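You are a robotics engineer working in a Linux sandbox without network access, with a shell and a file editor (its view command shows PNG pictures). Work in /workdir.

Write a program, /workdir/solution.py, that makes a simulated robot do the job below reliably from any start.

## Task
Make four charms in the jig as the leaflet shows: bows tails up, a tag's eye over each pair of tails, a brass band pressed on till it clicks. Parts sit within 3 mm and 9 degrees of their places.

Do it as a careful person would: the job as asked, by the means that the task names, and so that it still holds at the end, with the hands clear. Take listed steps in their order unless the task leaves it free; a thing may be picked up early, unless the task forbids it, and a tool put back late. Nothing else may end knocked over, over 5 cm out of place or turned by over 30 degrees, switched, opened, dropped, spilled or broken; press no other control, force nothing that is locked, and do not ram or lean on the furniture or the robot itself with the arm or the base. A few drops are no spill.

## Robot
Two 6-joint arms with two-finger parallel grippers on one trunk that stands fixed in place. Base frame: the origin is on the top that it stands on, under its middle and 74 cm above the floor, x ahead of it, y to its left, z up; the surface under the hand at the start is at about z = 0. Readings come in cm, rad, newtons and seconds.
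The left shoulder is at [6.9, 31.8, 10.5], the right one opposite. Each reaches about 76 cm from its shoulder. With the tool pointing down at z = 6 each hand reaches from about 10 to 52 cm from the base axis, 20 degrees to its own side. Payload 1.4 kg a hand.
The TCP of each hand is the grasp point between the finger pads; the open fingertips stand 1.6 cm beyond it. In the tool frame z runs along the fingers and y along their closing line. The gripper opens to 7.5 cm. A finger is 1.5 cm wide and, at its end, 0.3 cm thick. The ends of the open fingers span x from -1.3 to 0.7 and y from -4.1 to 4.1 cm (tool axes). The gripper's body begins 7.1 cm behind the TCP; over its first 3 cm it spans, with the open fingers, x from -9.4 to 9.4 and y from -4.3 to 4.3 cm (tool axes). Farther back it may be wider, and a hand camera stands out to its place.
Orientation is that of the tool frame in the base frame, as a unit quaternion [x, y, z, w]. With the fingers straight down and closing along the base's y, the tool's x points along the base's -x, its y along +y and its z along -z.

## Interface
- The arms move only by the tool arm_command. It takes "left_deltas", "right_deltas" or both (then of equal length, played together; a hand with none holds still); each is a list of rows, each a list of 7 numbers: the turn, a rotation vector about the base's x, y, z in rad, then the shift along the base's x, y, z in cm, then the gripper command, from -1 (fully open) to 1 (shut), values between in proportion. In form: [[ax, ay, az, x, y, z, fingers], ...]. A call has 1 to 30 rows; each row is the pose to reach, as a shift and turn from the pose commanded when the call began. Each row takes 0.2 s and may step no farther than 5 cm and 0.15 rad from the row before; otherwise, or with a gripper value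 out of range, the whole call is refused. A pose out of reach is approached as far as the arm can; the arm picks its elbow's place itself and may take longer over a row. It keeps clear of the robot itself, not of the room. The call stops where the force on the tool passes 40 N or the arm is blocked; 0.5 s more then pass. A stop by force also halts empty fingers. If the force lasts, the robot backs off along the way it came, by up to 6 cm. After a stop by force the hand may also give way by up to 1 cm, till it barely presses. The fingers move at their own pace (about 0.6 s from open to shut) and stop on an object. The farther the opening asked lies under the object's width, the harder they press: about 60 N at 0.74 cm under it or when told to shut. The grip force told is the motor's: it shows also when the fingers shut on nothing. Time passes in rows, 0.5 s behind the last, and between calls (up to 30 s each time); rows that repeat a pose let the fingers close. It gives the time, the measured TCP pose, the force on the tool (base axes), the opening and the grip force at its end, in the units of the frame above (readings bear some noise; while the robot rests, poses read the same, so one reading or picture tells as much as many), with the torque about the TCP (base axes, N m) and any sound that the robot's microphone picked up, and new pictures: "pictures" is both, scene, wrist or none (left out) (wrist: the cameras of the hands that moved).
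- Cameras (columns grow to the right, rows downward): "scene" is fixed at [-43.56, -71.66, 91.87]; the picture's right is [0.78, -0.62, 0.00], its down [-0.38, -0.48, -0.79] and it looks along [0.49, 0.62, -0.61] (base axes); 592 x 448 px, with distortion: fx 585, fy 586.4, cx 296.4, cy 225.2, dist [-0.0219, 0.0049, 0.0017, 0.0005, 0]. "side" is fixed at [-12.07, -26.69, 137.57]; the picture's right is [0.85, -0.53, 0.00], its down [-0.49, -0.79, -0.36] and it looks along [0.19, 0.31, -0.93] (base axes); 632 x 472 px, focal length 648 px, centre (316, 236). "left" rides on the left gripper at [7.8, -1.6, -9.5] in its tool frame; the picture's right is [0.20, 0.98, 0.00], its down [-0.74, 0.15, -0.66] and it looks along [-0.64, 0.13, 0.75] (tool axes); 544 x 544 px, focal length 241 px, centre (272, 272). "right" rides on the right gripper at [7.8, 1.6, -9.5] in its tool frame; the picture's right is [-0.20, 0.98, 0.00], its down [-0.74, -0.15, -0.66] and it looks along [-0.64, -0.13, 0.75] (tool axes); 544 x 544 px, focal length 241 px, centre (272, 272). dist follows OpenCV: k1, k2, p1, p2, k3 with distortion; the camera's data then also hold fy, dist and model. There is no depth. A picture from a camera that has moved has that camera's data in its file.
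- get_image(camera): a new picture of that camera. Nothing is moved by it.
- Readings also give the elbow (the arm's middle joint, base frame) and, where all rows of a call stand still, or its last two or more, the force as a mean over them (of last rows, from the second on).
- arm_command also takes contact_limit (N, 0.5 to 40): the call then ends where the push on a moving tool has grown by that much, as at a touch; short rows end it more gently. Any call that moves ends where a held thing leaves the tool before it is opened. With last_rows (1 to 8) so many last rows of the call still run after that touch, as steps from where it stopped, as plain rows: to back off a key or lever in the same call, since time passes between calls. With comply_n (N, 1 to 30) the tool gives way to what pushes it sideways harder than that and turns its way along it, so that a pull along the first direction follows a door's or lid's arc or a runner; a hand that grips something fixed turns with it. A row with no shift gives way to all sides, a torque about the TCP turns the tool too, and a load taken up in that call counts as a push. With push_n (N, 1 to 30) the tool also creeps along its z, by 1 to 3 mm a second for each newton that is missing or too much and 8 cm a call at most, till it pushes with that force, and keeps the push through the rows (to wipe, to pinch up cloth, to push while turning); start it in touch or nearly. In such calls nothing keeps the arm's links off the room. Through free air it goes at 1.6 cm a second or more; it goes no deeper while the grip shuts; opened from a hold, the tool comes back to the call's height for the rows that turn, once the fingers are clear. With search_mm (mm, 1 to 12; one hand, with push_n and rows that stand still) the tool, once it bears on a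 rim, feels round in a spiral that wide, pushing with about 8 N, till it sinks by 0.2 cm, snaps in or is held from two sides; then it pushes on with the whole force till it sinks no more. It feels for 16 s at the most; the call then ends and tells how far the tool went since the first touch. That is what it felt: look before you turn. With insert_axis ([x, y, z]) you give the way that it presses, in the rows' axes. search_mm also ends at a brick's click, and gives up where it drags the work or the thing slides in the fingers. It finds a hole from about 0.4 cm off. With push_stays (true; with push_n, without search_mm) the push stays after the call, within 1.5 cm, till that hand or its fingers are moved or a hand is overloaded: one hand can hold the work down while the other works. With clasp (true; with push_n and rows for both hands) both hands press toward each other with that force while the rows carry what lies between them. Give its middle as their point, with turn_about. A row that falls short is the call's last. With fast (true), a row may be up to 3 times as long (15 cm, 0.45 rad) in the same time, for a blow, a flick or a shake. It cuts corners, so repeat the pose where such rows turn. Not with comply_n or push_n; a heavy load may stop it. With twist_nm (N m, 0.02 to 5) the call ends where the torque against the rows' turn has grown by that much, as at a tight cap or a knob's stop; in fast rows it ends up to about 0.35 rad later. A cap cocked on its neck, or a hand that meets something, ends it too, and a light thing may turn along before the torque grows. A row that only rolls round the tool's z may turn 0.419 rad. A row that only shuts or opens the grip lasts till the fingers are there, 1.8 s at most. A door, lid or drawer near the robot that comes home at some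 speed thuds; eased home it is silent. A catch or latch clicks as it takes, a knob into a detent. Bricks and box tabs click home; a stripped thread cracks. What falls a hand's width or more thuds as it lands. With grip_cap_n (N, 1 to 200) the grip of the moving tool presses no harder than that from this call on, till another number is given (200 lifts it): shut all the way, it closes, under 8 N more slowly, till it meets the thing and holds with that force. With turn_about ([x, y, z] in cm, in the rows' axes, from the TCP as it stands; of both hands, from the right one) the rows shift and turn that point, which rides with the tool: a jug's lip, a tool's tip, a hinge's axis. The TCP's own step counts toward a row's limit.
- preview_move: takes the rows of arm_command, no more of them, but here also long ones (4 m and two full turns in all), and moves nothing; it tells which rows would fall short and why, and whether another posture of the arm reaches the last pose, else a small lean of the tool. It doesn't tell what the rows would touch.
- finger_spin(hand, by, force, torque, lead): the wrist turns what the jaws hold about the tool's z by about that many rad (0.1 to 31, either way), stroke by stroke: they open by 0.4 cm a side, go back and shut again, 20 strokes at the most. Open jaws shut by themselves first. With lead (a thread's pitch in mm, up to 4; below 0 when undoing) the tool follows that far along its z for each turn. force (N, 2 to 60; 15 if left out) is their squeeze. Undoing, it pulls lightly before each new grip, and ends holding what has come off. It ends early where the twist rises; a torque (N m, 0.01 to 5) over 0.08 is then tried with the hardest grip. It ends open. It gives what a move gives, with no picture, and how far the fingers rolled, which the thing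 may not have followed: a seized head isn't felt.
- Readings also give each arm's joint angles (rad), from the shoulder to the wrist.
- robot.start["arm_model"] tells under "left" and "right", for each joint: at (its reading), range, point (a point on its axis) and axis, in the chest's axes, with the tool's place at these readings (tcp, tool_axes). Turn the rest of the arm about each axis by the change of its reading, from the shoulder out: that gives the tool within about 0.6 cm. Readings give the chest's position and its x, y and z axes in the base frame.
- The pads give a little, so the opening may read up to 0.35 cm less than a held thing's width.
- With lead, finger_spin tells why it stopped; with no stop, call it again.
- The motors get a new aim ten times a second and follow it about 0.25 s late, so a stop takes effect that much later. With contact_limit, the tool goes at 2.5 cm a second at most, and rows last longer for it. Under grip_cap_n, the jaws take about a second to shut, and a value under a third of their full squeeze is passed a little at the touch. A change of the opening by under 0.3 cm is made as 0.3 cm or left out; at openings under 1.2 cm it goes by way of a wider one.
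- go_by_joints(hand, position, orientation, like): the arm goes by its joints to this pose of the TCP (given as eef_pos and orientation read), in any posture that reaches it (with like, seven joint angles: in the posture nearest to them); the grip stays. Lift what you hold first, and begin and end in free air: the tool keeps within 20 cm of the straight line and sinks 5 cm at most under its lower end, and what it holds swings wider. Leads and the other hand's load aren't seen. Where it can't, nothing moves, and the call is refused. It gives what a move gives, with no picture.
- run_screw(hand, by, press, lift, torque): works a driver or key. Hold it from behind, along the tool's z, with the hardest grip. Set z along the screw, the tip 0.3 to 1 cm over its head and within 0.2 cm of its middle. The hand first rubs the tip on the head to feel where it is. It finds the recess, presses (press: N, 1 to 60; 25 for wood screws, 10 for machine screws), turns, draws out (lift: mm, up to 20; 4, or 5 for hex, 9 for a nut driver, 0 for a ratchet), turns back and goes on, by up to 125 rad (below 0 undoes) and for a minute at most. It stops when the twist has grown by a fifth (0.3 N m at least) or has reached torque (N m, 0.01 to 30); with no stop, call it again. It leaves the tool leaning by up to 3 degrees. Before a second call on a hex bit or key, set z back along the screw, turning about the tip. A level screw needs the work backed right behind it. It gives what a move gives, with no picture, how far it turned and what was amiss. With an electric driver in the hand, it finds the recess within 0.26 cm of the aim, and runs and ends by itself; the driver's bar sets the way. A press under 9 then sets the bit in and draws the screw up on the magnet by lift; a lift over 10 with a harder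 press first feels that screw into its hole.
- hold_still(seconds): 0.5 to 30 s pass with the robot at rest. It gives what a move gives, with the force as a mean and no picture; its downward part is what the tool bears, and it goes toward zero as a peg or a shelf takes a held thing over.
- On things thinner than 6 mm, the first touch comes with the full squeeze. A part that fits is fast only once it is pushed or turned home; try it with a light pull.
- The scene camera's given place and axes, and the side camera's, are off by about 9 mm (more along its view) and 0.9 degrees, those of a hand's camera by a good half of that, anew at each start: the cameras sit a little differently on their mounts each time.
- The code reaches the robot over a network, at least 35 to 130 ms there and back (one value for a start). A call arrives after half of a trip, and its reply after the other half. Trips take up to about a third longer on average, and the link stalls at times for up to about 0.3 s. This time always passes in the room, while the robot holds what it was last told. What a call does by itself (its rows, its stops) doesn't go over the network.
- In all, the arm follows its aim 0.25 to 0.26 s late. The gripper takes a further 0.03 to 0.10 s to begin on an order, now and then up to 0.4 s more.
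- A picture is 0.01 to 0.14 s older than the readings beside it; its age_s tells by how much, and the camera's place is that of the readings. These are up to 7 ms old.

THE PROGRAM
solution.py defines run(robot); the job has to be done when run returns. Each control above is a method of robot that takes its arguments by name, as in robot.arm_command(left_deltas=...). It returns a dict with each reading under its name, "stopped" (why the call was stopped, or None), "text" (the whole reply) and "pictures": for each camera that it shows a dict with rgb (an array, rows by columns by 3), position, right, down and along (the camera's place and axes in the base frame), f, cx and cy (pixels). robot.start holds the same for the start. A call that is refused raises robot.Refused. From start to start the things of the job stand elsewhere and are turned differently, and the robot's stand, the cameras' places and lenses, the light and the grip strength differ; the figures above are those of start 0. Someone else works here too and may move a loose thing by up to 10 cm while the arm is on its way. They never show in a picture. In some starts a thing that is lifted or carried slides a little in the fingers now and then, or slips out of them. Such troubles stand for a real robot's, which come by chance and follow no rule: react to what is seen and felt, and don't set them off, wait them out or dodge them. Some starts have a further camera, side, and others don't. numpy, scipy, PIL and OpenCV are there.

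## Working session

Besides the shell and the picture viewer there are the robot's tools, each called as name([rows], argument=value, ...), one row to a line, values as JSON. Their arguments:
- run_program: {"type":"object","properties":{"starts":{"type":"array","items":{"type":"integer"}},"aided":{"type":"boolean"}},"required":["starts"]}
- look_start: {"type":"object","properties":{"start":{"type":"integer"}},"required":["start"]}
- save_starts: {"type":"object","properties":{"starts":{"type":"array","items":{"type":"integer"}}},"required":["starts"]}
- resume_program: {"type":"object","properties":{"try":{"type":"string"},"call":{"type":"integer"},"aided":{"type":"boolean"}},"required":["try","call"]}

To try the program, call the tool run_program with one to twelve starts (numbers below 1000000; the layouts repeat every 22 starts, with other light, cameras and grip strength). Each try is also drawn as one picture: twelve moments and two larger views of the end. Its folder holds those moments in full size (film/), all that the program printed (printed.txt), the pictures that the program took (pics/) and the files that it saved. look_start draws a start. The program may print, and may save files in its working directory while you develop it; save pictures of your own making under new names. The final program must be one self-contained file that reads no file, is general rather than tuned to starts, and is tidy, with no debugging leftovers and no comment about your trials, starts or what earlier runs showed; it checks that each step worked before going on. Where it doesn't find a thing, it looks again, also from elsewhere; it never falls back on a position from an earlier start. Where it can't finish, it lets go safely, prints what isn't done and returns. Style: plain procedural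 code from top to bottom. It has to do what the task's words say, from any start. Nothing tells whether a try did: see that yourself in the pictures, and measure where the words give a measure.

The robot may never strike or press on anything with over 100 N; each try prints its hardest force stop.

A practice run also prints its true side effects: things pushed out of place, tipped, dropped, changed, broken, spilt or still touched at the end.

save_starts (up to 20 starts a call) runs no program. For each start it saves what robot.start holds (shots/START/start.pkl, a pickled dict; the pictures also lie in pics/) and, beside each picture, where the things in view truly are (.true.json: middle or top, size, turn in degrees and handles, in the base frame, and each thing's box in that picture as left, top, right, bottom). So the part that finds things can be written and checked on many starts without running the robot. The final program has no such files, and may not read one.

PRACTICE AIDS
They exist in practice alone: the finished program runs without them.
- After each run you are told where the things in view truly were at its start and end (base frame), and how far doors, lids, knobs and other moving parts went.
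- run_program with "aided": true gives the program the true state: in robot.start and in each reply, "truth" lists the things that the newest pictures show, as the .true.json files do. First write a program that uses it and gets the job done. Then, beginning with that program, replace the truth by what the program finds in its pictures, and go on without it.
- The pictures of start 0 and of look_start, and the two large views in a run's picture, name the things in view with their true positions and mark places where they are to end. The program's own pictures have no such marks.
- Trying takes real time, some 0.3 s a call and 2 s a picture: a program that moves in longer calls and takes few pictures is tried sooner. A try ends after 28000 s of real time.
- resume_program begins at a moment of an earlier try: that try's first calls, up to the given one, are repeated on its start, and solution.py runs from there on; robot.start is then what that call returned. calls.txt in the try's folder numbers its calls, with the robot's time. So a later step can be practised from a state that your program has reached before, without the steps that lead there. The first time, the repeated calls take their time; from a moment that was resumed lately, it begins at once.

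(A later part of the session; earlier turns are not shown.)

```bash
cd /workdir && cat src/b_shapes.py src/c_see.py
```

```text
# ---------------------------------------------------------------- shapes
# A shape is a set of boxes, which hide things and must be kept clear of, and a
# table of points on its edges. A row of that table holds: the point, the edge's
# direction, its outward side, the change of colour to that side (0: any), when
# it is an outline (1: its wall faces the camera, -1: faces away, 0: always) and,
# for a point on the axis of a round rod, the rod's radius and the angle round its end.

ANY, DARKER, LIGHTER = (0, 0, 0), (-0.58, -0.58, -0.58), (0.58, 0.58, 0.58)
GREENER, REDDER, BLUER = (-0.7, 0.7, 0), (0.7, -0.7, 0), (-0.4, -0.2, 0.9)
STATIONS = (9.9, 3.3, -3.3, -9.9)
POCKET_X, SADDLE_X, PLATE, SEAT, TAIL_TOP = 2.05, -1.9, 0.8, 2.6, 4.8
EYE_X = 1.9
FIXTURES = ('jig', 'holder', 'rest')
SLOTS = [(x, y) for x in (-3.2, 3.2) for y in (3.6, -3.6)]
BERTHS = [(-3.0, y) for y in (6.6, 2.2, -2.2, -6.6)]


def box(x0, x1, y0, y1, z0, z1):
    return [[x0, y0, z0], [x1, y1, z1]]


def edge(a, b, out, colour, when=0, spacing=0.45):
    a, b = np.array(a, float), np.array(b, float)
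    count = max(1, round(norm(b - a) / spacing) - 1)
    return [[*(a + (b - a) * (k + 1) / (count + 1)), *(b - a), *out, *colour, when, 0, 0]
            for k in range(count)]


def rim(x0, x1, y0, y1, z, colour, when=0):
    corners = [(x0, y0, z), (x0, y1, z), (x1, y1, z), (x1, y0, z)]
    sides = [(-1, 0, 0), (0, 1, 0), (1, 0, 0), (0, -1, 0)]
    return [row for k in range(4) for row in edge(corners[k], corners[(k + 1) % 4], sides[k], colour, when)]


def arc(x, y, z, radius, colour, when=0, angles=range(0, 360, 30)):
    return [[x + radius * c, y + radius * s, z, -s, c, 0, c, s, 0, *colour, when, 0, 0]
            for c, s in ((np.cos(a * DEG), np.sin(a * DEG)) for a in angles)]


def rod(heights, radius, colour, angles=(0, 180)):
    return [[0, 0, z, 0, 0, 1, 0, 0, 0, *colour, 0, radius, a * DEG] for z in heights for a in angles]


def slab(x, y, height):
    return rim(-x, x, -y, y, height, GREENER, -1) + rim(-x, x, -y, y, 0, GREENER, 1)


def jig_shape():
    boxes, edges = [box(-4.25, 4.25, -15, 15, 0, PLATE)], slab(4.25, 15, PLATE)
    edges += rim(-4.055, -2.945, -5.52, 5.52, PLATE, ANY)
    for x in (-3.25, 3.25):
        for y in (-14, 14):
            boxes.append(box(x - 0.4, x + 0.4, y - 0.4, y + 0.4, PLATE, 1.02))
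            edges += arc(x, y, 1.02, 0.41, LIGHTER, -1)
    for y in STATIONS:
        x0, x1 = SADDLE_X - 0.55, SADDLE_X + 0.55
        boxes += [box(POCKET_X - 1, POCKET_X + 1, y - 2.9, y + 2.9, PLATE, 1.7),
                  box(x0, x1, y - 1.4, y + 1.4, PLATE, SEAT),
                  box(x0, x1, y - 1.4, y - 1, SEAT, 3.3), box(x0, x1, y + 1, y + 1.4, SEAT, 3.3)]
        edges += rim(POCKET_X - 1, POCKET_X + 1, y - 2.9, y + 2.9, 1.7, DARKER)
        edges += rim(x0, x1, y - 1, y + 1, SEAT, DARKER)[:3] + rim(x0, x1, y - 1, y + 1, SEAT, DARKER)[4:7]
        for side in (-1, 1):
            edges += edge((x0, y + side * 1.4, 3.3), (x1, y + side * 1.4, 3.3), (0, side, 0), DARKER, 0, 0.3)
    return boxes, edges


def holder_shape():
    edges = slab(5.2, 7.2, 1.6)
    for x, y in SLOTS:
        edges += rim(x - 0.6, x + 0.6, y - 2.5, y + 2.5, 1.6, LIGHTER, 1)
    return [box(-5.2, 5.2, -7.2, 7.2, 0, 1.6)], edges


def rest_shape():
    boxes = [box(-6.6, 6.6, -8.8, 8.8, 0, 0.8)] + [box(x - 0.3, x + 0.3, -8.3, 8.3, 0.8, 1.8) for x in (-4.8, -1.3)]
    return boxes, slab(6.6, 8.8, 0.8)


def leaflet_shape():
    slope = np.tan(30 * DEG)
    edges = edge((0, -21, 0.15), (0, 21, 0.15), (-1, 0, 0), GREENER, 0, 1.0)
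    for y in (-21.05, 21.05):
        edges += edge((0, y, 0.15), (10 * slope, y, 10.15), (0, np.sign(y), 0), GREENER, 0, 0.7)
    return [box(z * slope, 19.5, -21, 21, z, z + 1.5) for z in np.arange(0, 26, 1.5)], edges


def bow_shape():
    edges = rod(np.arange(2.3, 3.6, 0.2), 0.2, GREENER) + rod([3.64], 0.2, GREENER, (60, 90, 120))
    edges += rod(np.arange(0.9, 1.7, 0.2), 0.36, REDDER)
    return [box(-0.4, 0.4, -2.3, 2.3, 0, 1.8), box(-0.22, 0.22, -0.22, 0.22, 1.8, 4.0)], edges


def tag_shape():
    edges = []
    for z, when in ((0, 1), (0.3, -1)):
        for side in (-1, 1):
            edges += edge((-1.8, side * 0.9, z), (1.8, side * 0.9, z), (0, side, 0), GREENER, when, 0.3)
            edges += arc(side * 1.7, 0, z, 0.9, GREENER, when, np.arange(-75, 76, 15) + 90 - side * 90)
    return [box(-2.4, 2.4, -0.8, 0.8, 0, 0.3)], edges


def band_shape():
    edges = arc(0, 0, 0.92, 0.59, BLUER, 0, range(0, 360, 15)) + arc(0, 0, 0.06, 0.59, BLUER, 1, range(0, 360, 30))
    edges += arc(0, 0, 0.9, 0.27, LIGHTER)
    return [box(-0.55, 0.55, -0.55, 0.55, 0, 0.95)], edges


SHAPES = {kind: tuple(np.array(rows, float) for rows in make())
          for kind, make in (('jig', jig_shape), ('holder', holder_shape), ('rest', rest_shape),
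                             ('leaflet', leaflet_shape), ('bow', bow_shape), ('tag', tag_shape),
                             ('band', band_shape))}

# Corners of the two fingers of the right hand, y counted outward from the pad; the left hand is its mirror image.
FINGERS = np.array([
    [[0.54, 0.027, 1.547], [0.615, 0.276, 1.556], [0.66, 0.76, -1.265], [0.702, 2.366, -5.161],
     [-0.675, -0.025, 1.327], [-3.902, 0.129, -2.667]],
    [[0.522, 0.026, 1.545], [0.601, 0.286, 1.553], [0.609, 0.768, -1.171], [0.597, 2.441, -5.167],
     [-0.608, -0.028, 1.404], [-4.061, 0.138, -2.484]]])
TIP = 1.6


def finger_edges(hand, gap):
    rows = []
    for corners, side, inner_gap in zip(FINGERS, (-SIDE[hand], SIDE[hand]), (4.8, 0.8)):
        c = (corners + [0, gap / 2, 0]) * [1, side, 1]
        rows += edge(c[0], c[1], (0, 0, 1), ANY, 0, 0.08)
        rows += edge(c[1], c[2], (0, side, 0), ANY, 0, 0.22) + edge(c[2], c[3], (0, side, 0), ANY, 0, 0.3)
        if gap > inner_gap:
            rows += edge(c[0], c[4], (0, -side, 0), ANY, 0, 0.25) + edge(c[4], c[5], (0, -side, 0), ANY, 0, 0.35)
    return np.array(rows)


# ---------------------------------------------------------------- pictures

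def view_of(hand, picture):
    """A picture with the arm's readings and its maps of colour."""
    rgb = picture['rgb'].astype(np.float32)
    soft = cv2.GaussianBlur(rgb, (0, 0), 0.8)
    total = soft.sum(2) + 15
    return dict(hand=hand, rgb=rgb, q=arms[hand]['q'], gap=arms[hand]['gap'], f=picture['f'],
                centre=np.array([picture['cx'], picture['cy']]) - 0.5, light=total / 3,
                red=(soft[..., 0] - soft[..., 1]) / total, yellow=(soft[..., 1] - soft[..., 2]) / total)


def colour_mask(view, colour):
    red, yellow = view['red'], view['yellow']
    if colour == 'green':
        return (red < -0.2) & (yellow > 0.04)
    if colour == 'grey':
        return (abs(red) < 0.1) & (abs(yellow) < 0.05) & (view['light'] > 45)
    if colour == 'wood':
        return (red > 0.02) & (red + 2 * yellow > 0.17)
    if colour == 'brass':
        return (red > -0.05) & (yellow > 0.18)
    return red > 0.3


def pixels(view, points):
    return points[..., :2] / np.maximum(points[..., 2:], 0.5) * view['f'] + view['centre']


def tool_pose(hand, q=None):
    """Where the tool truly is, as far as the filter knows."""
    arm = arms[hand]
    return forward(hand, (arm['q'] if q is None else q) + arm['bias'] + arm['play'])


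def pose_of(name):
    thing = things[name]
    return tool_pose(thing['hand']) @ thing['pose'] if thing['hand'] else thing['pose']


def camera_pose(view):
    return tool_pose(view['hand'], view['q']) @ arms[view['hand']]['mount']


def corners_of(boxes):
    return np.array([[b[i, 0], b[j, 1], b[k, 2]] for b in boxes for i in (0, 1) for j in (0, 1) for k in (0, 1)])


def gripper_mask(view):
    """True where the hand's own fingers and body fill the picture."""
    if 'mask' not in view:
        finger = np.array([[0.7, -0.05, 1.62], [0.7, 0.36, 1.62], [-0.75, -0.05, 1.55], [0.7, 2.6, -5.2],
                           [0.7, -0.05, -6.5], [-4.1, -0.05, -2.4], [-7, 0, -7], [-7, 3, -7], [0.7, 2.6, -6.5]])
        hulls = [(finger + [0, view['gap'] / 2, 0]) * [1, side, 1] for side in (-1, 1)]
        hulls.append(corners_of(np.array([box(-9, 1, -6, 6, -14, -6)])))
        mask = np.zeros(view['light'].shape, np.uint8)
        for hull in hulls:
            uv = pixels(view, apply(inv(arms[view['hand']]['mount']), hull))
            cv2.fillConvexPoly(mask, cv2.convexHull(np.rint(uv).astype(np.int32)), 1)
        view['mask'] = cv2.dilate(mask, np.ones((3, 3))) > 0
    return view['mask']


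def in_sight(view, uv):
    at = np.rint(uv).astype(int)
    inside = ((at >= 4) & (at < np.array(view['light'].shape[::-1]) - 4)).all(-1)
    at = at * inside[..., None]
    return inside & ~gripper_mask(view)[at[..., 1], at[..., 0]]


def behind(points, eye, boxes):
    """True for the points that one of the boxes hides from the eye."""
    ray = (eye - points)[:, None] + 1e-9
    a = (boxes[:, 0] + 0.03 - points[:, None]) / ray
    b = (boxes[:, 1] - 0.03 - points[:, None]) / ray
    enter, leave = np.minimum(a, b).max(2), np.maximum(a, b).min(2)
    return ((enter < leave) & (enter > 0) & (enter < 1)).any(1)


def outline(view, edges, X):
    """Of edges at pose X before the camera: the points on view, their outward normals in the picture, their colours."""
    point, along, out, colour = (edges[:, k:k + 3].copy() for k in (0, 3, 6, 9))
    when, radius, angle = edges[:, 12:].T
    ray = inv(X)[:3, 3] - point
    ray /= norm(ray, axis=1)[:, None]
    r = radius > 0
    across = np.cross(along[r], ray[r])
    across /= norm(across, axis=1)[:, None] + 1e-9
    out[r] = np.cos(angle[r, None]) * across + np.sin(angle[r, None]) * np.cross(ray[r], across)
    along[r] = np.cross(ray[r], out[r])
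    point += radius[:, None] * out
    uv = pixels(view, apply(X, point))
    normal = (pixels(view, apply(X, point + 1e-3 * along)) - uv)[:, ::-1] * [1, -1]
    normal *= np.sign(((pixels(view, apply(X, point + 1e-3 * out)) - uv) * normal).sum(1))[:, None]
    normal /= norm(normal, axis=1)[:, None] + 1e-12
    shown = (when * (ray * out).sum(1) >= 0) & (apply(X, point)[:, 2] > 2)
    return point[shown], normal[shown], colour[shown]


def nearest_steps(view, uv, normal, colour, reach):
    """Along each normal, the offset and the strength of the best step in colour."""
    s = np.arange(-reach - 2.5, reach + 2.6, 0.5)
    profile = 0
    for k in (-1, 0, 1):
        at = (uv[:, None] + normal[:, None] * s[:, None] + k * (normal[:, ::-1] * [1, -1])[:, None]).astype(np.float32)
        profile = profile + cv2.remap(view['rgb'], at[..., 0], at[..., 1], cv2.INTER_LINEAR, None, cv2.BORDER_REPLICATE) / 3
    taps = (-0.06, -0.25, -0.5, -0.48, 0, 0.48, 0.5, 0.25, 0.06)
    slope = sum(tap * profile[:, k:len(s) - 8 + k] for k, tap in enumerate(taps))
    s = s[4:-4]
    step = np.where(colour.any(1)[:, None], np.einsum('nsc,nc->ns', slope, colour), norm(slope, axis=2))
    peak = (step[:, 1:-1] >= step[:, :-2]) & (step[:, 1:-1] > step[:, 2:])
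    k = np.argmax(peak * step[:, 1:-1] * np.exp(-0.5 * (s[1:-1] / reach) ** 2), 1) + 1
    n = np.arange(len(uv))
    a, b, c = step[n, k - 1], step[n, k], step[n, k + 1]
    return s[k] + np.clip(0.25 * (a - c) / np.minimum(a - 2 * b + c, -1e-6), -0.5, 0.5), b * peak[n, k - 1]


def fit_edges(sights, X0, prior, start, reaches):
    """Moves a shape from pose X0 (before the camera) until its edges meet those in the pictures.

    sights lists (view, edges, test for points that can be seen). Gives the move, its
    covariance, the number of points on view and the share of them that met an edge.
    """
    move, stiffness = np.array(start, float), inv(prior)
    for reach in reaches:
        X = X0 @ to_pose(move)
        found, count = [], 0
        for view, edges, visible in sights:
            point, normal, colour = outline(view, edges, X)
            keep = visible(point, X)
            if keep.sum() < 6:
                return move, prior, 0, 0.0
            point, normal, colour = point[keep], normal[keep], colour[keep]
            uv = pixels(view, apply(X, point))
            offset, strength = nearest_steps(view, uv, normal, colour, reach)
            found.append(np.c_[point, normal, uv + normal * offset[:, None]][strength > 6])
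            count += len(point)
        point, normal, target = np.split(np.vstack(found), [3, 5], axis=1)
        noise = max(0.25, reach / 10) ** 2 * (1 + len(point) / 20)
        for width in np.array([1, 0.5, 0.25, 0.2, 0.2]) * max(reach, 2.5):
            X = X0 @ to_pose(move)
            seen = apply(X, point)
            miss = ((target - pixels(view, seen)) * normal).sum(1)
            pull = np.c_[normal, -(normal * seen[:, :2]).sum(1) / seen[:, 2]] * view['f'] / seen[:, 2:]
            J = np.c_[np.cross(point, pull @ X[:3, :3]), pull @ X0[:3, :3]]
            weighted = J.T / (1 + (miss / width) ** 2) / noise
            covariance = inv(weighted @ J + stiffness)
            move = move + covariance @ (weighted @ miss - stiffness @ move)
    return move, covariance, count, (abs(miss) < 1).sum() / count


def calibrate_mount(hand, views):
    """Finds the camera's true place on the hand from the outlines of the fingers."""
    X0 = inv(arms[hand]['mount'])
    axis = np.arange(-1.5, 1.51, 0.1)
    shifts = np.stack(np.meshgrid(axis, axis, axis), -1).reshape(-1, 3)
    image = np.mean([cv2.GaussianBlur(np.sqrt(view['rgb']), (0, 0), 1.5) for view in views], 0)
    du, dv = cv2.Sobel(image, -1, 1, 0), cv2.Sobel(image, -1, 0, 1)
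    score = 0
    for point, normal, _ in zip(*outline(views[0], finger_edges(hand, views[0]['gap']), X0)):
        u, v = np.clip(np.rint(pixels(views[0], apply(X0, point + shifts))), 0, len(image) - 1).astype(int).T
        score = score + np.minimum(norm(du[v, u] * normal[0] + dv[v, u] * normal[1], axis=1), 3)
    sights = [(view, finger_edges(hand, view['gap']), lambda point, X: np.ones(len(point), bool)) for view in views]
    prior = np.diag([0.02] * 3 + [1.0] * 3) ** 2
    move, _, _, share = fit_edges(sights, X0, prior, np.r_[0, 0, 0, shifts[score.argmax()]], (6, 3, 2))
    arms[hand]['mount'] = inv(X0 @ to_pose(move))
    return share


# ---------------------------------------------------------------- the filter
# Its state has six numbers for each thing (a small move of it) and two sets of six for
# each arm: the joints' lasting bias, and their play, which fades as the arm moves on.

BIAS = np.array([0.01, 0.03, 0.03, 0.04, 0.04, 0.04])
PLAY = np.array([0.003, 0.004, 0.005, 0.006, 0.004, 0.004])
ON_TABLE = (0.001, 0.001, 0.2, 4.0, 4.0, 0.01)
FIT_ERROR = (0.002, 0.002, 0.002, 0.01, 0.01, 0.01)


def slot(key):
    if key not in world['slots']:
        world['slots'].append(key)
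        world['cov'] = np.pad(world['cov'], (0, 6))
    k = 6 * world['slots'].index(key)
    return slice(k, k + 6)


def set_spread(key, spread):
    s = slot(key)
    world['cov'][s, :] = world['cov'][:, s] = 0
    world['cov'][s, s] = np.diag(np.square(spread))


def set_thing(name, pose, spread, hand=None):
    things[name] = dict(things.get(name, {}), kind=name.split()[0], pose=pose, hand=hand)
    set_spread(name, spread)


def fade_play(hand, q):
    arm, s = arms[hand], slot((hand, 'play'))
    keep = 0.97 * np.exp(-norm(q - arm['q_seen']) / 0.4) if (q != arm['q_seen']).any() else 1.0
    world['cov'][s, :] *= keep
    world['cov'][:, s] *= keep
    world['cov'][s, s] += np.diag(PLAY ** 2 * (1 - keep ** 2))
    arm.update(play=arm['play'] * keep, q_seen=q)


def align(view, name, reaches=(8, 4, 2), least=0.55, start=None, search=()):
    """Matches a thing in a picture and, if it fits, lets the filter learn from it.

    The match begins at the expected pose, or at start. While it is poor, it is begun
    anew on rings round that pose, whose radii search lists.
    """
    hand, thing = view['hand'], things[name]
    fade_play(hand, view['q'])
    camera = camera_pose(view)
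    pose = pose_of(name)
    H = np.zeros((6, len(world['cov'])))
    H[:, slot(name)] = np.eye(6)
    if not thing['hand']:
        tool = tool_pose(hand, view['q'])
        J = [to_vector(inv(pose) @ tool @ inv(tool_pose(hand, view['q'] + 1e-5 * e)) @ pose) / 1e-5 for e in np.eye(6)]
        H[:, slot((hand, 'bias'))] = H[:, slot((hand, 'play'))] = np.transpose(J)
    prior = H @ world['cov'] @ H.T + np.diag(np.square(FIT_ERROR))
    blockers = [(inv(pose_of(other)) @ pose, SHAPES[things[other]['kind']][0]) for other in things
                if norm(pose_of(other)[:3, 3] - pose[:3, 3]) < 20 and (other != name or name in FIXTURES)]

    def visible(point, X):
        keep = in_sight(view, pixels(view, apply(X, point)))
        for T, boxes in blockers:
            keep &= ~behind(apply(T, point), apply(T, inv(X)[:3, 3]), boxes)
        return keep

    def fit(aside):
        first = (np.zeros(6) if start is None else to_vector(inv(pose) @ start)) + np.r_[0, 0, 0, aside, 0]
        return fit_edges([(view, SHAPES[thing['kind']][1], visible)], inv(camera) @ pose, prior, first, reaches)

    enough = 0.15 * len(SHAPES[thing['kind']][1])
    move, covariance, count, share = fit((0, 0))
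    for radius in search:
        if count >= enough and share < 0.8:
            best = max((fit(radius * np.array([np.cos(a), np.sin(a)])) for a in np.arange(8) * 45 * DEG),
                       key=lambda result: result[3] * (result[2] >= enough))
            if best[3] > share + 0.15:
                move, covariance, count, share = best
    surprise = move @ inv(prior) @ move
    trace('align', name, count, round(share, 2), round(surprise, 1), move, np.sqrt(np.diag(covariance)))
    if count < enough or share < least or (surprise > 60 and (share < 0.8 or count < 60)):
        return False
    gain = world['cov'] @ H.T @ inv(prior)
    change = gain @ move
    world['cov'] -= gain @ (prior - covariance) @ gain.T
    for key in world['slots']:
        if key in things:
            things[key]['pose'] = things[key]['pose'] @ to_pose(change[slot(key)])
        elif key[0] in HANDS:
            arms[key[0]][key[1]] = arms[key[0]][key[1]] + change[slot(key)]
    return True


# ---------------------------------------------------------------- the table from above

def grid_of(xs, ys):
    return np.stack(np.meshgrid(xs, ys, indexing='ij'), -1)


CELL = 0.5
GRID = grid_of(np.arange(-10, 80, CELL), np.arange(-95, 95, CELL))


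def top_map(views, colour, height, grid=GRID):
    """Per cell of the grid: 1 where the views show that colour, -1 where another, 0 where unseen."""
    votes, weights = 0, 0
    points = np.dstack([grid, np.full(grid.shape[:2], height)])
    for view in views:
        camera = camera_pose(view)
        seen = apply(inv(camera), points)
        uv = pixels(view, seen).astype(np.float32)
        steepness = (camera[2, 3] - height) / norm(seen, axis=2)
        weight = in_sight(view, uv) * (seen[..., 2] > 2) * (steepness > 0.3) * steepness ** 2
        mask = colour_mask(view, colour).astype(np.float32)
        votes = votes + weight * (2 * cv2.remap(mask, uv[..., 0], uv[..., 1], cv2.INTER_LINEAR) - 1)
        weights = weights + weight
    return (votes / (weights + 0.01)).astype(np.float32)


def plan_view(x, y, border=1.5):
    return [(-x - border, x + border, -y - border, y + border, -1), (-x, x, -y, y, 1)]


# Per kind: its colour, the height at which that is looked for, and the patches that do (1) and don't (-1)
# have it. The bow is one that lies flat, with its tails along x.
LOOKS = {'jig': ('grey', 1.0, plan_view(4.25, 15)),
         'holder': ('wood', 1.2, plan_view(5.4, 7.4)),
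         'rest': ('wood', 0.7, plan_view(6.6, 8.8)),
         'leaflet': ('grey', 0.0, [(-2.5, 5, -26, 26, -1), (0, 12, -21, 21, 1)]),
         'tag': ('red', 0.2, plan_view(2.6, 0.9, 0.9)),
         'bow': ('red', 0.4, [(-1, 4.8, -3.1, 3.1, -1), (-0.2, 2, -2.5, 2.5, 0), (0.2, 1.6, -2.1, 2.1, 1),
                              (0, 1.8, -0.5, 0.5, 0), (1.8, 4, -0.2, 0.2, 1)])}


def best_match(image, grid, kind):
    """The score (up to 1) and the pose of the place in a map that looks most like that kind of thing."""
    patches = LOOKS[kind][2]
    cell = grid[1, 0, 0] - grid[0, 0, 0]
    half = int(np.hypot(*np.abs(patches[0])[[1, 3]]) / cell) + 1
    offsets = grid_of(*[np.arange(-half, half + 1) * cell] * 2)
    best = (-1, EYE)
    for yaw in np.arange(-90, 270 if kind == 'bow' else 90, 4) * DEG:
        x, y = (offsets @ turn('z', yaw)[:2, :2]).transpose(2, 0, 1)
        kernel = np.zeros(x.shape, np.float32)
        for x0, x1, y0, y1, sign in patches:
            kernel[(x >= x0) & (x <= x1) & (y >= y0) & (y <= y1)] = sign
        kernel /= 2 * np.where(kernel > 0, (kernel > 0).sum(), (kernel < 0).sum())
        score = cv2.filter2D(image, -1, kernel, borderType=cv2.BORDER_CONSTANT)
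        at = np.unravel_index(score.argmax(), score.shape)
        if score[at] > best[0]:
            best = (score[at], shift(*grid[at]) @ turn('z', yaw))
    return best


def begin(robot):
    world.clear(), arms.clear(), things.clear()
    world.update(robot=robot, slots=[], cov=np.zeros((0, 0)), count=0, green=np.zeros(GRID.shape[:2], bool))
    arms.update({hand: dict(grip=-1.0, bias=np.zeros(6), play=np.zeros(6)) for hand in HANDS})
    take_readings(robot.start)
    for hand, arm in arms.items():
        picture = robot.start['pictures'][hand]
        camera = shift(*picture['position'])
        camera[:3, :3] = Rotation.from_matrix(np.transpose([picture[k] for k in ('right', 'down', 'along')])).as_matrix()
        arm.update(aim=arm['read'], mount=inv(arm['read']) @ camera, q_seen=arm['q'])
        set_spread((hand, 'bias'), BIAS)
        set_spread((hand, 'play'), PLAY)
```

```bash
cd /workdir && cat src/d_plan.py
```

```text
# ---------------------------------------------------------------- keeping clear

# Balls (x, y, z, radius) that fill a finger, y counted from its pad, and the rest of the hand.
FINGER_BALLS = np.array([(x, r, z, r) for z, r, xs in (
    (1.4, 0.16, (-0.5, -0.15, 0.15, 0.45)), (1.0, 0.2, (-0.8, -0.4, 0, 0.42)), (0.5, 0.24, (-1.2, -0.65, -0.1, 0.4)),
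    (-0.2, 0.32, (-1.7, -1, -0.3, 0.35)), (-1.3, 0.45, (-2.5, -1.2, 0.2)), (-3, 0.9, (-3.6, -1.8, 0)),
    (-5.2, 1.4, (-5.2, -2.8, -0.5))) for x in xs])
BODY_BALLS = np.array([(x, y, -9.3, 2.8) for x in (-7, -4.4, -1.5) for y in (-2.6, 2.6)]
                      + [(-4.4, 0, -13, 4.2), (-4.4, 0, -16.6, 4.2)])
STAND = np.array([box(-6, 5.5, -5.5, 5.5, 0, 10), box(-30, 3, -3, 3, 0, 70)], float)
BASE_PLATE = np.array([box(-4.5, 4.5, -10.5, 10.5, 0, 0.3)], float)


def balls(hand, q, gap):
    """Balls (x, y, z, radius) that fill the hand, and those that fill the arm."""
    shoulder, elbow, end, tool = links(hand, q)
    fingers = [(FINGER_BALLS + [0, gap / 2, 0, 0]) * [1, side, 1, 1] for side in (-1, 1)]
    camera = [(7.8, -1.6 * SIDE[hand], -10.3, 2.7), (3.5, -SIDE[hand], -12, 1.6)]
    on_hand = np.vstack([*fingers, BODY_BALLS, camera])
    on_hand[:, :3] = apply(tool, on_hand[:, :3])
    on_arm = [(*base_of(hand)[:2], 4.5, 4.3)]
    on_arm += [(*apply(shoulder, (0, 0, z)), r) for z, r in ((0, 4.7), (6, 3.2), (12, 3), (18, 3.5))]
    on_arm += [(*elbow[:3, 3], 5.5)] + [(*apply(elbow @ turn('y', BEND), (-6, 0, z)), 4) for z in (2, 9, 16)]
    on_arm += [(*end[:3, 3], 4.5), (*apply(end @ turn('y', q[3] + BEND), (-7, 0, DROP)), 4.2)]
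    return on_hand, np.array(on_arm)


def gap_to_boxes(spheres, pose, boxes):
    centres = apply(inv(pose), spheres[:, :3])[:, None]
    outside = np.maximum(boxes[:, 0] - centres, centres - boxes[:, 1])
    distance = norm(np.maximum(outside, 0), axis=2) + np.minimum(outside.max(2), 0)
    return distance.min(1) - spheres[:, 3]


def gap_between(a, b):
    return (norm(a[:, None, :3] - b[:, :3], axis=2) - a[:, 3:] - b[:, 3]).min()


def other(hand):
    return HANDS[hand == 'left']


def held_by(hand):
    return next((name for name in things if things[name]['hand'] == hand), None)


def clearance(hand, q, gap, ignore=(), other_q=None):
    """The least room, in cm, round the arm at these joint angles; below 0 if it can't be there."""
    spare = min((q - LIMITS[:, 0]).min(), (LIMITS[:, 1] - q).min(), q[2] - BEND - 0.25) - 0.05
    if spare < 0:
        return spare - 1
    on_hand, on_arm = balls(hand, q, gap)
    moving = np.vstack([on_hand, on_arm[3:]])
    other_arm = np.vstack(balls(other(hand), arms[other(hand)]['q'] if other_q is None else other_q, 7.5))
    room = [(moving[:, 2] - moving[:, 3]).min(), gap_to_boxes(moving, EYE, STAND).min() - 0.5,
            gap_between(on_hand, on_arm[:5]) - 0.5, gap_between(moving, other_arm) - 4,
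            world['left edge'] + 0.5 - (moving[:, 1] + moving[:, 3]).max()]
    room += [gap_to_boxes(on_hand, shift(*base_of(h)[:2]), BASE_PLATE).min() for h in HANDS]
    for name, thing in things.items():
        if name == 'leaflet':
            room.append(gap_to_boxes(moving, thing['pose'], SHAPES[name][0]).min() - 0.7)
        elif not thing['hand'] and name not in ignore and norm(thing['pose'][:3, 3] - on_hand[0, :3]) < 30:
            room.append(gap_to_boxes(on_hand, thing['pose'], SHAPES[thing['kind']][0]).min())
    return min(room)


def route(hand, goal):
    """Joint angles to pass through on the way to goal, or None."""
    arm = arms[hand]
    start = joints(hand, tool_pose(hand))
    gap = max(min(arm['gap'], 2.0), (1 - arm['grip']) * 3.76)
    if clearance(hand, goal, gap) < 0:
        return None
    need = min(1.0, clearance(hand, start, gap) - 0.3, clearance(hand, goal, gap) - 0.3)
    lowest = min(forward(hand, start)[2, 3], forward(hand, goal)[2, 3], 10) - 0.7

    def free(a, b):
        return all(forward(hand, q)[2, 3] > lowest and clearance(hand, q, gap) > need
                   for q in np.linspace(a, b, int(abs(a - b).max() / 0.07) + 3)[1:])

    vias = [polar(hand, swing * DEG, radius, height, lean * DEG) for swing in range(-100, 101, 20)
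            for radius, height, lean in ((18, 15, 0), (24, 16, 10), (32, 16, 20))]
    vias.sort(key=lambda q: norm(q - start) + norm(q - goal))
    drawn_in = [[polar(hand, q[0], radius, 15) for q in (start, goal)] for radius in (24, 18)]
    for stops in [[]] + [[q] for q in vias[:12]] + drawn_in:
        if all(free(a, b) for a, b in zip([start, *stops], [*stops, goal])):
            return [*stops, goal]
    return None


def travel(hand, goal, **options):
    """Takes the tool through free air to a pose; False if there is no way."""
    stops = route(hand, joints(hand, goal))
    trace('travel', hand, goal[:3, 3], stops and len(stops))
    if stops:
        pace = 0.8 if held_by(hand) else 1.0
        play({hand: joint_path(hand, [q - arms[hand]['bias'] for q in stops], pace)}, **options)
    return bool(stops)


def parking(hand):
    """The joint angles of the arm drawn in and turned as far from the other one as the room allows."""
    far_off = polar(other(hand), -SIDE[hand] * np.pi / 2, 20, 16)
    choices = [polar(hand, swing * DEG * SIDE[hand], 20, 16) for swing in (70, 55, 40, 25, 10, 0)]
    return next((q for q in choices if clearance(hand, q, 7.5, (), far_off) > 1.5), choices[-1])


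def park(hand):
    q = arms[hand]['parking']
    require(norm(q - arms[hand]['q']) < 0.2 or travel(hand, forward(hand, q)), 'the idle arm has no way back')


# ---------------------------------------------------------------- grasps
# A hold is the tool's pose in a part's frame. A way to move a part is its cost, the hold
# by which it is taken and the hold by which it is put down; these differ if it has to be stood up.

TIP_HEIGHT = {'bow': 2.15, 'tag': -0.3, 'band': 0.4}    # of the fingertips over the part's underside
PAD_HEIGHT = {'bow': 2.9, 'tag': 0.15, 'band': 0.7}     # of the middle of the hold
ASKEW_COST = {'bow': 0.3, 'tag': 1.5, 'band': 0.0}      # of a hold with the fingers not closing along y
LAID = shift(z=0.4) @ turn('y', 90 * DEG)               # a bow on its side, in its footprint's frame


def seat_in_jig(kind, station):
    x, z = {'bow': (POCKET_X, PLATE), 'tag': (POCKET_X - EYE_X, SEAT), 'band': (POCKET_X, SEAT + 0.3)}[kind]
    return shift(x, STATIONS[station], z)


def seat_of(kind, station):
    return pose_of('jig') @ seat_in_jig(kind, station)


def parts_at(station):
    return [name for name in things if things[name].get('station') == station]


def width_in(name, G):
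    """How wide a part is between the fingers in that hold."""
    return {'bow': 0.4, 'tag': 1.8 + 3.4 * abs(G[0, 1]), 'band': 1.2}[things[name]['kind']]


def hold(kind, yaw, lean, depth):
    """The hold, in degrees, with the middle of the fingertips that far past the middle of the hold."""
    return shift(z=PAD_HEIGHT[kind]) @ downward(yaw * DEG, lean * DEG) @ shift(z=depth - TIP)


def upright_hold(kind, yaw, lean, tip_height):
    drop = PAD_HEIGHT[kind] - tip_height - 0.6 * abs(np.sin(lean * DEG))
    return hold(kind, yaw, lean, drop / np.cos(lean * DEG))


def upright_ways(kind, on_rest=False):
    ways = []
    for yaw in range(0, 360, 90 if kind == 'tag' else 15):
        tip_height = max(TIP_HEIGHT[kind], 0.02 if not on_rest else -0.1 if yaw % 180 else -0.3)
        for lean in range(-40, 41, 10):
            for aside in (0, -0.3, 0.3) if kind == 'band' and abs(lean) < 25 else (0,):
                G = turn('z', yaw * DEG) @ shift(x=aside) @ upright_hold(kind, 0, lean, tip_height)
                ways.append((3 * abs(lean) * DEG + 5 * abs(aside) + ASKEW_COST[kind] * (yaw % 180 > 0), G, G))
    return ways


def ways_for(name):
    thing = things[name]
    if not thing.get('lying'):
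        return upright_ways(thing['kind'], 'home' in thing)
    if thing['kind'] == 'bow':
        return [(0.1 * (slant - lean), hold('bow', yaw, side * slant, 0), hold('bow', yaw, side * lean, 0))
                for yaw, side in ((0, 1), (180, -1)) for slant in (53, 57) for lean in (50, 45, 42)]
    ways = [(0, upright_hold('band', yaw, lean, 0.15), upright_hold('band', yaw, -lean, 0.15))
            for yaw in range(0, 360, 15) for lean in (-32, 32)]
    return [way for way in ways if abs((thing['pose'] @ way[1])[:3, 1] @ thing.get('tried', np.zeros(3))) < 0.55]


def spins_of(kind, pose):
    """The poses in which a part looks the same as in this one."""
    return [pose @ turn('z', yaw * DEG) for yaw in range(0, 360, {'bow': 180, 'tag': 360, 'band': 15}[kind])]


def above(hand, T):
    """The pose from which the tool goes down to T."""
    height = max(4.0, 10.5 - T[2, 3])
    q = joints(hand, shift(*(-0.6 * height * T[:2, 2]), height) @ T)
    return forward(hand, np.clip(q, LIMITS[:, 0] + 0.12, LIMITS[:, 1] - 0.12))


def strain(hand, T, gap, ignore):
    """How awkward it is to work at a pose; infinite if the arm can't."""
    q, idle = joints(hand, T), arms[other(hand)]['parking']
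    room = clearance(hand, q, gap, ignore, idle)
    if room < 0.03 or min(clearance(hand, joints(hand, P), gap, ignore, idle)
                          for P in (above(hand, T), shift(z=3.5) @ T)) < 0.2:
        return np.inf
    spare = np.r_[q - LIMITS[:, 0], LIMITS[:, 1] - q]
    return 0.1 / (room + 0.03) + np.maximum(0.35 - spare, 0).sum() * 4 + max(1.1 - q[2], 0) * 3 + 0.1 * abs(q[5])


def takings(name, source, ways):
    """The ways, each with its hand, in which a part can be taken from source; the easiest first."""
    found = [(cost + strain(hand, source @ take, width_in(name, take) + 1.0, [name]), hand, take, put)
             for cost, take, put in ways for hand in HANDS]
    return sorted([taking for taking in found if taking[0] < np.inf], key=lambda taking: taking[0])


def plan_transfer(name, choices, targets, station=None):
    """The easiest of these takings to bring a part to one of the targets, or None."""
    best, least, known = None, np.inf, {}
    ignore = [name] + ([] if station is None else parts_at(station))
    for cost, hand, take, put in choices:
        for target in targets if cost < least else ():
            T = target @ put
            key = (hand, *T[:3].round(2).flat)
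            if key not in known:
                known[key] = strain(hand, T, width_in(name, put) + 0.8, ignore) + 0.4 * (1 + T[0, 0])
            if cost + known[key] < least:
                least = cost + known[key]
                best = dict(cost=least, name=name, hand=hand, take=take, put=put, target=target, station=station)
    return best


def free_spots(near):
    """Places on the bare table with room all round, the nearest first."""
    bare = cv2.erode(world['green'].astype(np.uint8), np.ones((13, 13))) > 0
    spots = np.array([(x, y, 0, 3.6) for x, y in GRID[::5, ::5][bare[::5, ::5]] if 5 < x < 45]).reshape(-1, 4)
    for name, thing in things.items():
        if not thing['hand']:
            spots = spots[gap_to_boxes(spots, thing['pose'], SHAPES[thing['kind']][0]) > 0]
    return sorted(spots[:, :2], key=lambda spot: norm(spot - near))[:60]


def plan_set_down(name, choices, station=None):
    """The easiest of these takings to stand a part on the table, or None.

    With a station, the place is one from which the part can go on to its seat there.
    """
    kind = things[name]['kind']
    onward = upright_ways(kind)
    seats = [pose_of(name)] if station is None else spins_of(kind, seat_of(kind, station))
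    any_hold = [(cost, hand, G, G) for cost, G, _ in onward for hand in HANDS]
    if not choices or (station is not None and not plan_transfer(name, any_hold, seats, station)):
        return None
    best, least = None, np.inf
    for count, spot in enumerate(free_spots((pose_of(name) + seats[0])[:2, 3] / 2)):
        for yaw in ((0,) if kind == 'band' else (0, 35, -35, 70, -70)) if least > 3 + 0.4 * count else ():
            place = shift(*spot) @ turn('z', yaw * DEG)
            first = plan_transfer(name, choices, spins_of(kind, place @ shift(z=0.7 * (kind == 'tag'))))
            cost = first['cost'] if first else np.inf
            if cost < least and station is not None:
                second = plan_transfer(name, takings(name, place, onward), seats, station)
                cost += second['cost'] if second else np.inf
            if cost < least:
                best, least = dict(first, place=place), cost
    return best
```

```bash
cd /workdir && cat src/e_find.py
```

```text
# ---------------------------------------------------------------- finding things
# A part with a home rests at a known pose on a fixture. A part's doubt grows when it
# was poorly seen or has given trouble.

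NEAR, FAR, INWARD = (20, 16, 0), (25, 20, 16 * DEG), (23, 16, -22 * DEG)    # radius, height, lean
ROUNDS = (((45,), (NEAR, FAR)), ((-55, -10, 30, 70), (NEAR, FAR)), ((-85, -35, 15, 60, 100), (INWARD, NEAR)))
STORES = {'holder': ('bow', SLOTS, 0.8), 'rest': ('tag', BERTHS, 1.8)}


def floor_at(point, reach=0.0):
    """The height of the table, or of a fixture, at or near this point."""
    top = 0.0
    for name in set(FIXTURES) & set(things):
        boxes = SHAPES[name][0]
        xy = apply(inv(pose_of(name)), point)[:2]
        near = norm(np.maximum(np.maximum(boxes[:, 0, :2] - xy, xy - boxes[:, 1, :2]), 0), axis=1) <= reach
        top = max([top, *boxes[near, 1, 2]])
    return top


def rest_part(name, pose, leeway=0.3):
    """Notes that a part rests on something level, about that many cm from this pose."""
    spread = abs(pose[:3, :3].T) @ np.array([[0.003, leeway], [0.003, leeway], [leeway / 5, 0.01]])
    set_thing(name, pose, spread.T.ravel())


def add_part(kind, pose, **facts):
    world['count'] += 1
    name = f"{kind} {world['count']}"
    rest_part(name, pose)
    things[name].update({'doubt': 0.0, **facts})
    return name


def follow_home(name):
    fixture, place = things[name]['home']
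    rest_part(name, pose_of(fixture) @ place, 0.3 if things[name]['kind'] == 'tag' else 0.1)


def loose_parts(kind):
    return [name for name in things if things[name]['kind'] == kind and 'station' not in things[name]]


def on_ray(view, uv, height):
    camera = camera_pose(view)
    ray = camera[:3, :3] @ [*((uv - view['centre']) / view['f']), 1]
    return camera[:3, 3] + ray * (height - camera[2, 3]) / min(ray[2], -1e-3)


def hides(name, point, eye, margin):
    """Whether a thing, grown by the margin, holds the point or lies between it and the eye."""
    pose, boxes = pose_of(name), SHAPES[things[name]['kind']][0]
    return (gap_to_boxes(np.array([[*point, margin]]), pose, boxes)[0] < 0
            or behind(apply(inv(pose), [point]), apply(inv(pose), eye), boxes + [[-margin], [margin]])[0])


def blobs(view, colour, height, smallest, largest):
    """The spots on the table or a fixture, with their distances, over which a picture shows a patch of that colour."""
    mask = (colour_mask(view, colour) & ~gripper_mask(view)).astype(np.uint8)
    stats = cv2.connectedComponentsWithStats(cv2.morphologyEx(mask, cv2.MORPH_CLOSE, np.ones((5, 5))))[2]
    camera = camera_pose(view)
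    found = []
    for left, top, columns, rows, area in stats[1:]:
        for level in (0, PLATE, 1.6):
            point = on_ray(view, np.array([left + (columns - 1) / 2, top + (rows - 1) / 2]), level + height)
            if floor_at(point, 0.4) < level + 0.15:
                break
        size = np.sqrt(area) * apply(inv(camera), point)[2] / view['f']
        distance = norm(point - camera[:3, 3])
        if (smallest < size < largest and distance < 60 and -8 < point[0] < 62
                and world['right edge'] < point[1] < world['left edge'] and not hides('leaflet', point, camera[:3, 3], 0.3)
                and not any(hides(name, point, camera[:3, 3], 0.6) for name, thing in things.items()
                            if 'home' in thing and thing['doubt'] < 5 and (thing['kind'] == 'band') == (colour == 'brass'))):
            found.append((np.r_[point[:2], level], distance))
    return found


def sightings(view, kind):
    """The poses and distances of the parts of a kind that a picture shows away from their homes."""
    if kind == 'band':
        return [(shift(*point), distance) for point, distance in blobs(view, 'brass', 0.85, 0.55, 1.7)]
    found = []
    for point, distance in blobs(view, 'red', 0.3, 1.0, 4.0):
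        grid = point[:2] + grid_of(*[np.arange(-7, 7, 0.125)] * 2)
        image = top_map([view], 'red', point[2] + LOOKS[kind][1], grid)
        score, pose = best_match(image, grid, kind)
        trace('stray', kind, point, score)
        if score > 0.7 and score > best_match(image, grid, 'bow' if kind == 'tag' else 'tag')[0]:
            pose = shift(z=point[2]) @ pose
            found.append((pose @ LAID if kind == 'bow' else eye_first(view, pose), distance))
    return found


def sample(view, image, pose, points):
    uv = pixels(view, apply(inv(camera_pose(view)) @ pose, points)).astype(np.float32)
    return cv2.remap(image, uv[None, :, 0], uv[None, :, 1], cv2.INTER_LINEAR)[0]


def circle(radius, z):
    return np.array([(radius * np.cos(a), radius * np.sin(a), z) for a in np.arange(12) * 30 * DEG])


def eye_first(view, pose):
    """A tag's pose, turned round if the picture shows its eye at the other end."""
    eye = np.vstack([circle(0.12, 0.2), circle(0.25, 0.2)]) + [EYE_X, 0, 0]
    return min((pose, pose @ turn('z', np.pi)), key=lambda P: sample(view, view['rgb'][..., 0], P, eye).min())


def looks_upright(view, name):
    """Whether a band shows its dark bore in the middle of its top."""
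    bore, top = (sample(view, view['rgb'][..., 0], pose_of(name), ring) for ring in (circle(0.1, 0.9), circle(0.45, 0.97)))
    trace('bore', name, bore.mean() / np.median(top))
    return bore.mean() < 0.75 * np.median(top)


def find_parts(views, kind):
    """Notes the parts of a kind that the pictures show and that are not known yet."""
    groups = []
    for pose, distance in sorted([found for view in views for found in sightings(view, kind)], key=lambda found: found[1]):
        for group in groups:
            if norm((group[0] - pose)[:2, 3]) < (0.8 if kind == 'band' else 2) + distance / 40:
                group.append(pose)
                break
        else:
            groups.append([pose])
    trace('parts', kind, [(g[0][:3, 3].round(1), len(g)) for g in groups])
    for group in groups:
        if all(norm((group[0] - pose_of(name))[:2, 3]) > 1.6 for name in loose_parts(kind)):
            add_part(kind, group[0], doubt=3 / len(group) ** 2, lying=kind == 'bow')


def match_fixture(views, name):
    colour, height, _ = LOOKS[name]
    image = top_map(views, colour, height)
    for known in set(FIXTURES) & set(things) - {name}:
        x, y, _ = apply(inv(pose_of(known)), np.dstack([GRID, image])).transpose(2, 0, 1)
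        image[(abs(x) < SHAPES[known][0][0, 1, 0] + 1) & (abs(y) < SHAPES[known][0][0, 1, 1] + 1)] = -1
    return best_match(image, GRID, name)


def find_jig(views):
    """Finds the jig in single pictures, since the arms' errors are not known yet."""
    seen = False
    for score, pose, view in sorted([(*match_fixture([view], 'jig'), view) for view in views], key=lambda match: -match[0]):
        if not seen:
            set_thing('jig', pose, ON_TABLE)
        seen |= score > 0.4 and align(view, 'jig', (16, 8, 4, 2), 0.7, match_fixture([view], 'jig')[1])
    if not seen:
        things.pop('jig', None)


def find_fixture(views, name):
    """Finds a thing that stands loose on the table, or finds it again if it was moved."""
    before = things.get(name)
    if before and sum(align(view, name, (10, 5, 2), 0.7) for view in views):
        return
    score, pose = match_fixture(views, name)
    trace('fixture', name, score, pose[:2, 3])
    if score < 0.62:
        return
    if before and name in STORES and pose[:3, 0] @ before['pose'][:3, 0] < 0:
        pose = pose @ turn('z', np.pi)
    set_thing(name, pose, (0.001, 0.001, 0.06, 1, 1, 0.01))
    if not sum(align(view, name, (10, 5, 2), 0.7) for view in views):
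        del things[name]
        things.update({name: before} if before else {})
    elif name in STORES and not before:
        kind, places, z = STORES[name]
        for x, y in places:
            add_part(kind, pose_of(name) @ shift(x, y, z), home=(name, shift(x, y, z)))


def take_stock(views, kind='band'):
    """Brings what is known of the table and of the things on it up to date."""
    if 'jig' not in things:
        find_jig(views)
    for name in ('leaflet', 'holder', 'rest') if 'jig' in things else ():
        find_fixture(views, name)
    world['green'] |= top_map(views, 'green', 0.0) > 0.3
    across = GRID[0, world['green'][(GRID[:, 0, 0] > 0) & (GRID[:, 0, 0] < 65)].sum(0) * CELL > 4, 1]
    world['left edge'], world['right edge'] = across.max(initial=40), across.min(initial=-40)
    for name in things:
        if 'home' in things[name]:
            follow_home(name)
    for hand in HANDS:
        arms[hand]['parking'] = parking(hand)
    for wanted in {'band', kind} if 'leaflet' in things else ():
        find_parts(views, wanted)


def look_round(swings, rings):
    """Takes pictures with each arm turned by these angles toward its own side."""
    views = []
    for hand in HANDS[::-1]:
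        park(other(hand))
        arms[hand]['grip'] = -1.0
        for q in [polar(hand, swing * DEG * SIDE[hand], *ring) for swing in swings for ring in rings]:
            if clearance(hand, q, 7.5) > 1.5 and travel(hand, forward(hand, q), pictures='wrist'):
                views.append(view_of(hand, world['reply']['pictures'][hand]))
    return views


def first_look():
    """Draws both arms in and looks ahead and inward, where the arms have room at any stand."""
    play({hand: joint_path(hand, [polar(hand, arms[hand]['q'][0], *NEAR)]) for hand in HANDS})
    views = []
    for left, right in (((0, FAR), (0, FAR)), ((0, NEAR), (35, FAR)), ((0, NEAR), (65, NEAR)), ((-35, FAR), (0, NEAR)),
                        ((-65, NEAR), (0, NEAR))):
        goals = {hand: polar(hand, swing * DEG, *ring) for hand, (swing, ring) in zip(HANDS, (left, right))}
        moves = {hand: joint_path(hand, [q]) for hand, q in goals.items() if norm(q - arms[hand]['q']) > 0.1}
        reply = play(moves, pictures='wrist')
        views += [view_of(hand, reply['pictures'][hand]) for hand in moves]
    return views


def survey():
    """Looks round, more widely each time, until everything is found."""
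    views = first_look()
    for hand in HANDS:
        share = calibrate_mount(hand, [view for view in views if view['hand'] == hand])
        trace('mount', hand, share)
    take_stock(views)
    for swings, rings in ROUNDS:
        for name in loose_parts('band'):
            del things[name]
        views += look_round(swings, rings)
        take_stock(views)
        missing = {*FIXTURES, 'leaflet'} - set(things)
        if not missing and len(loose_parts('band')) >= len(STATIONS):
            break
    require(not missing, f"the {' and the '.join(sorted(missing))} could not be found")
```

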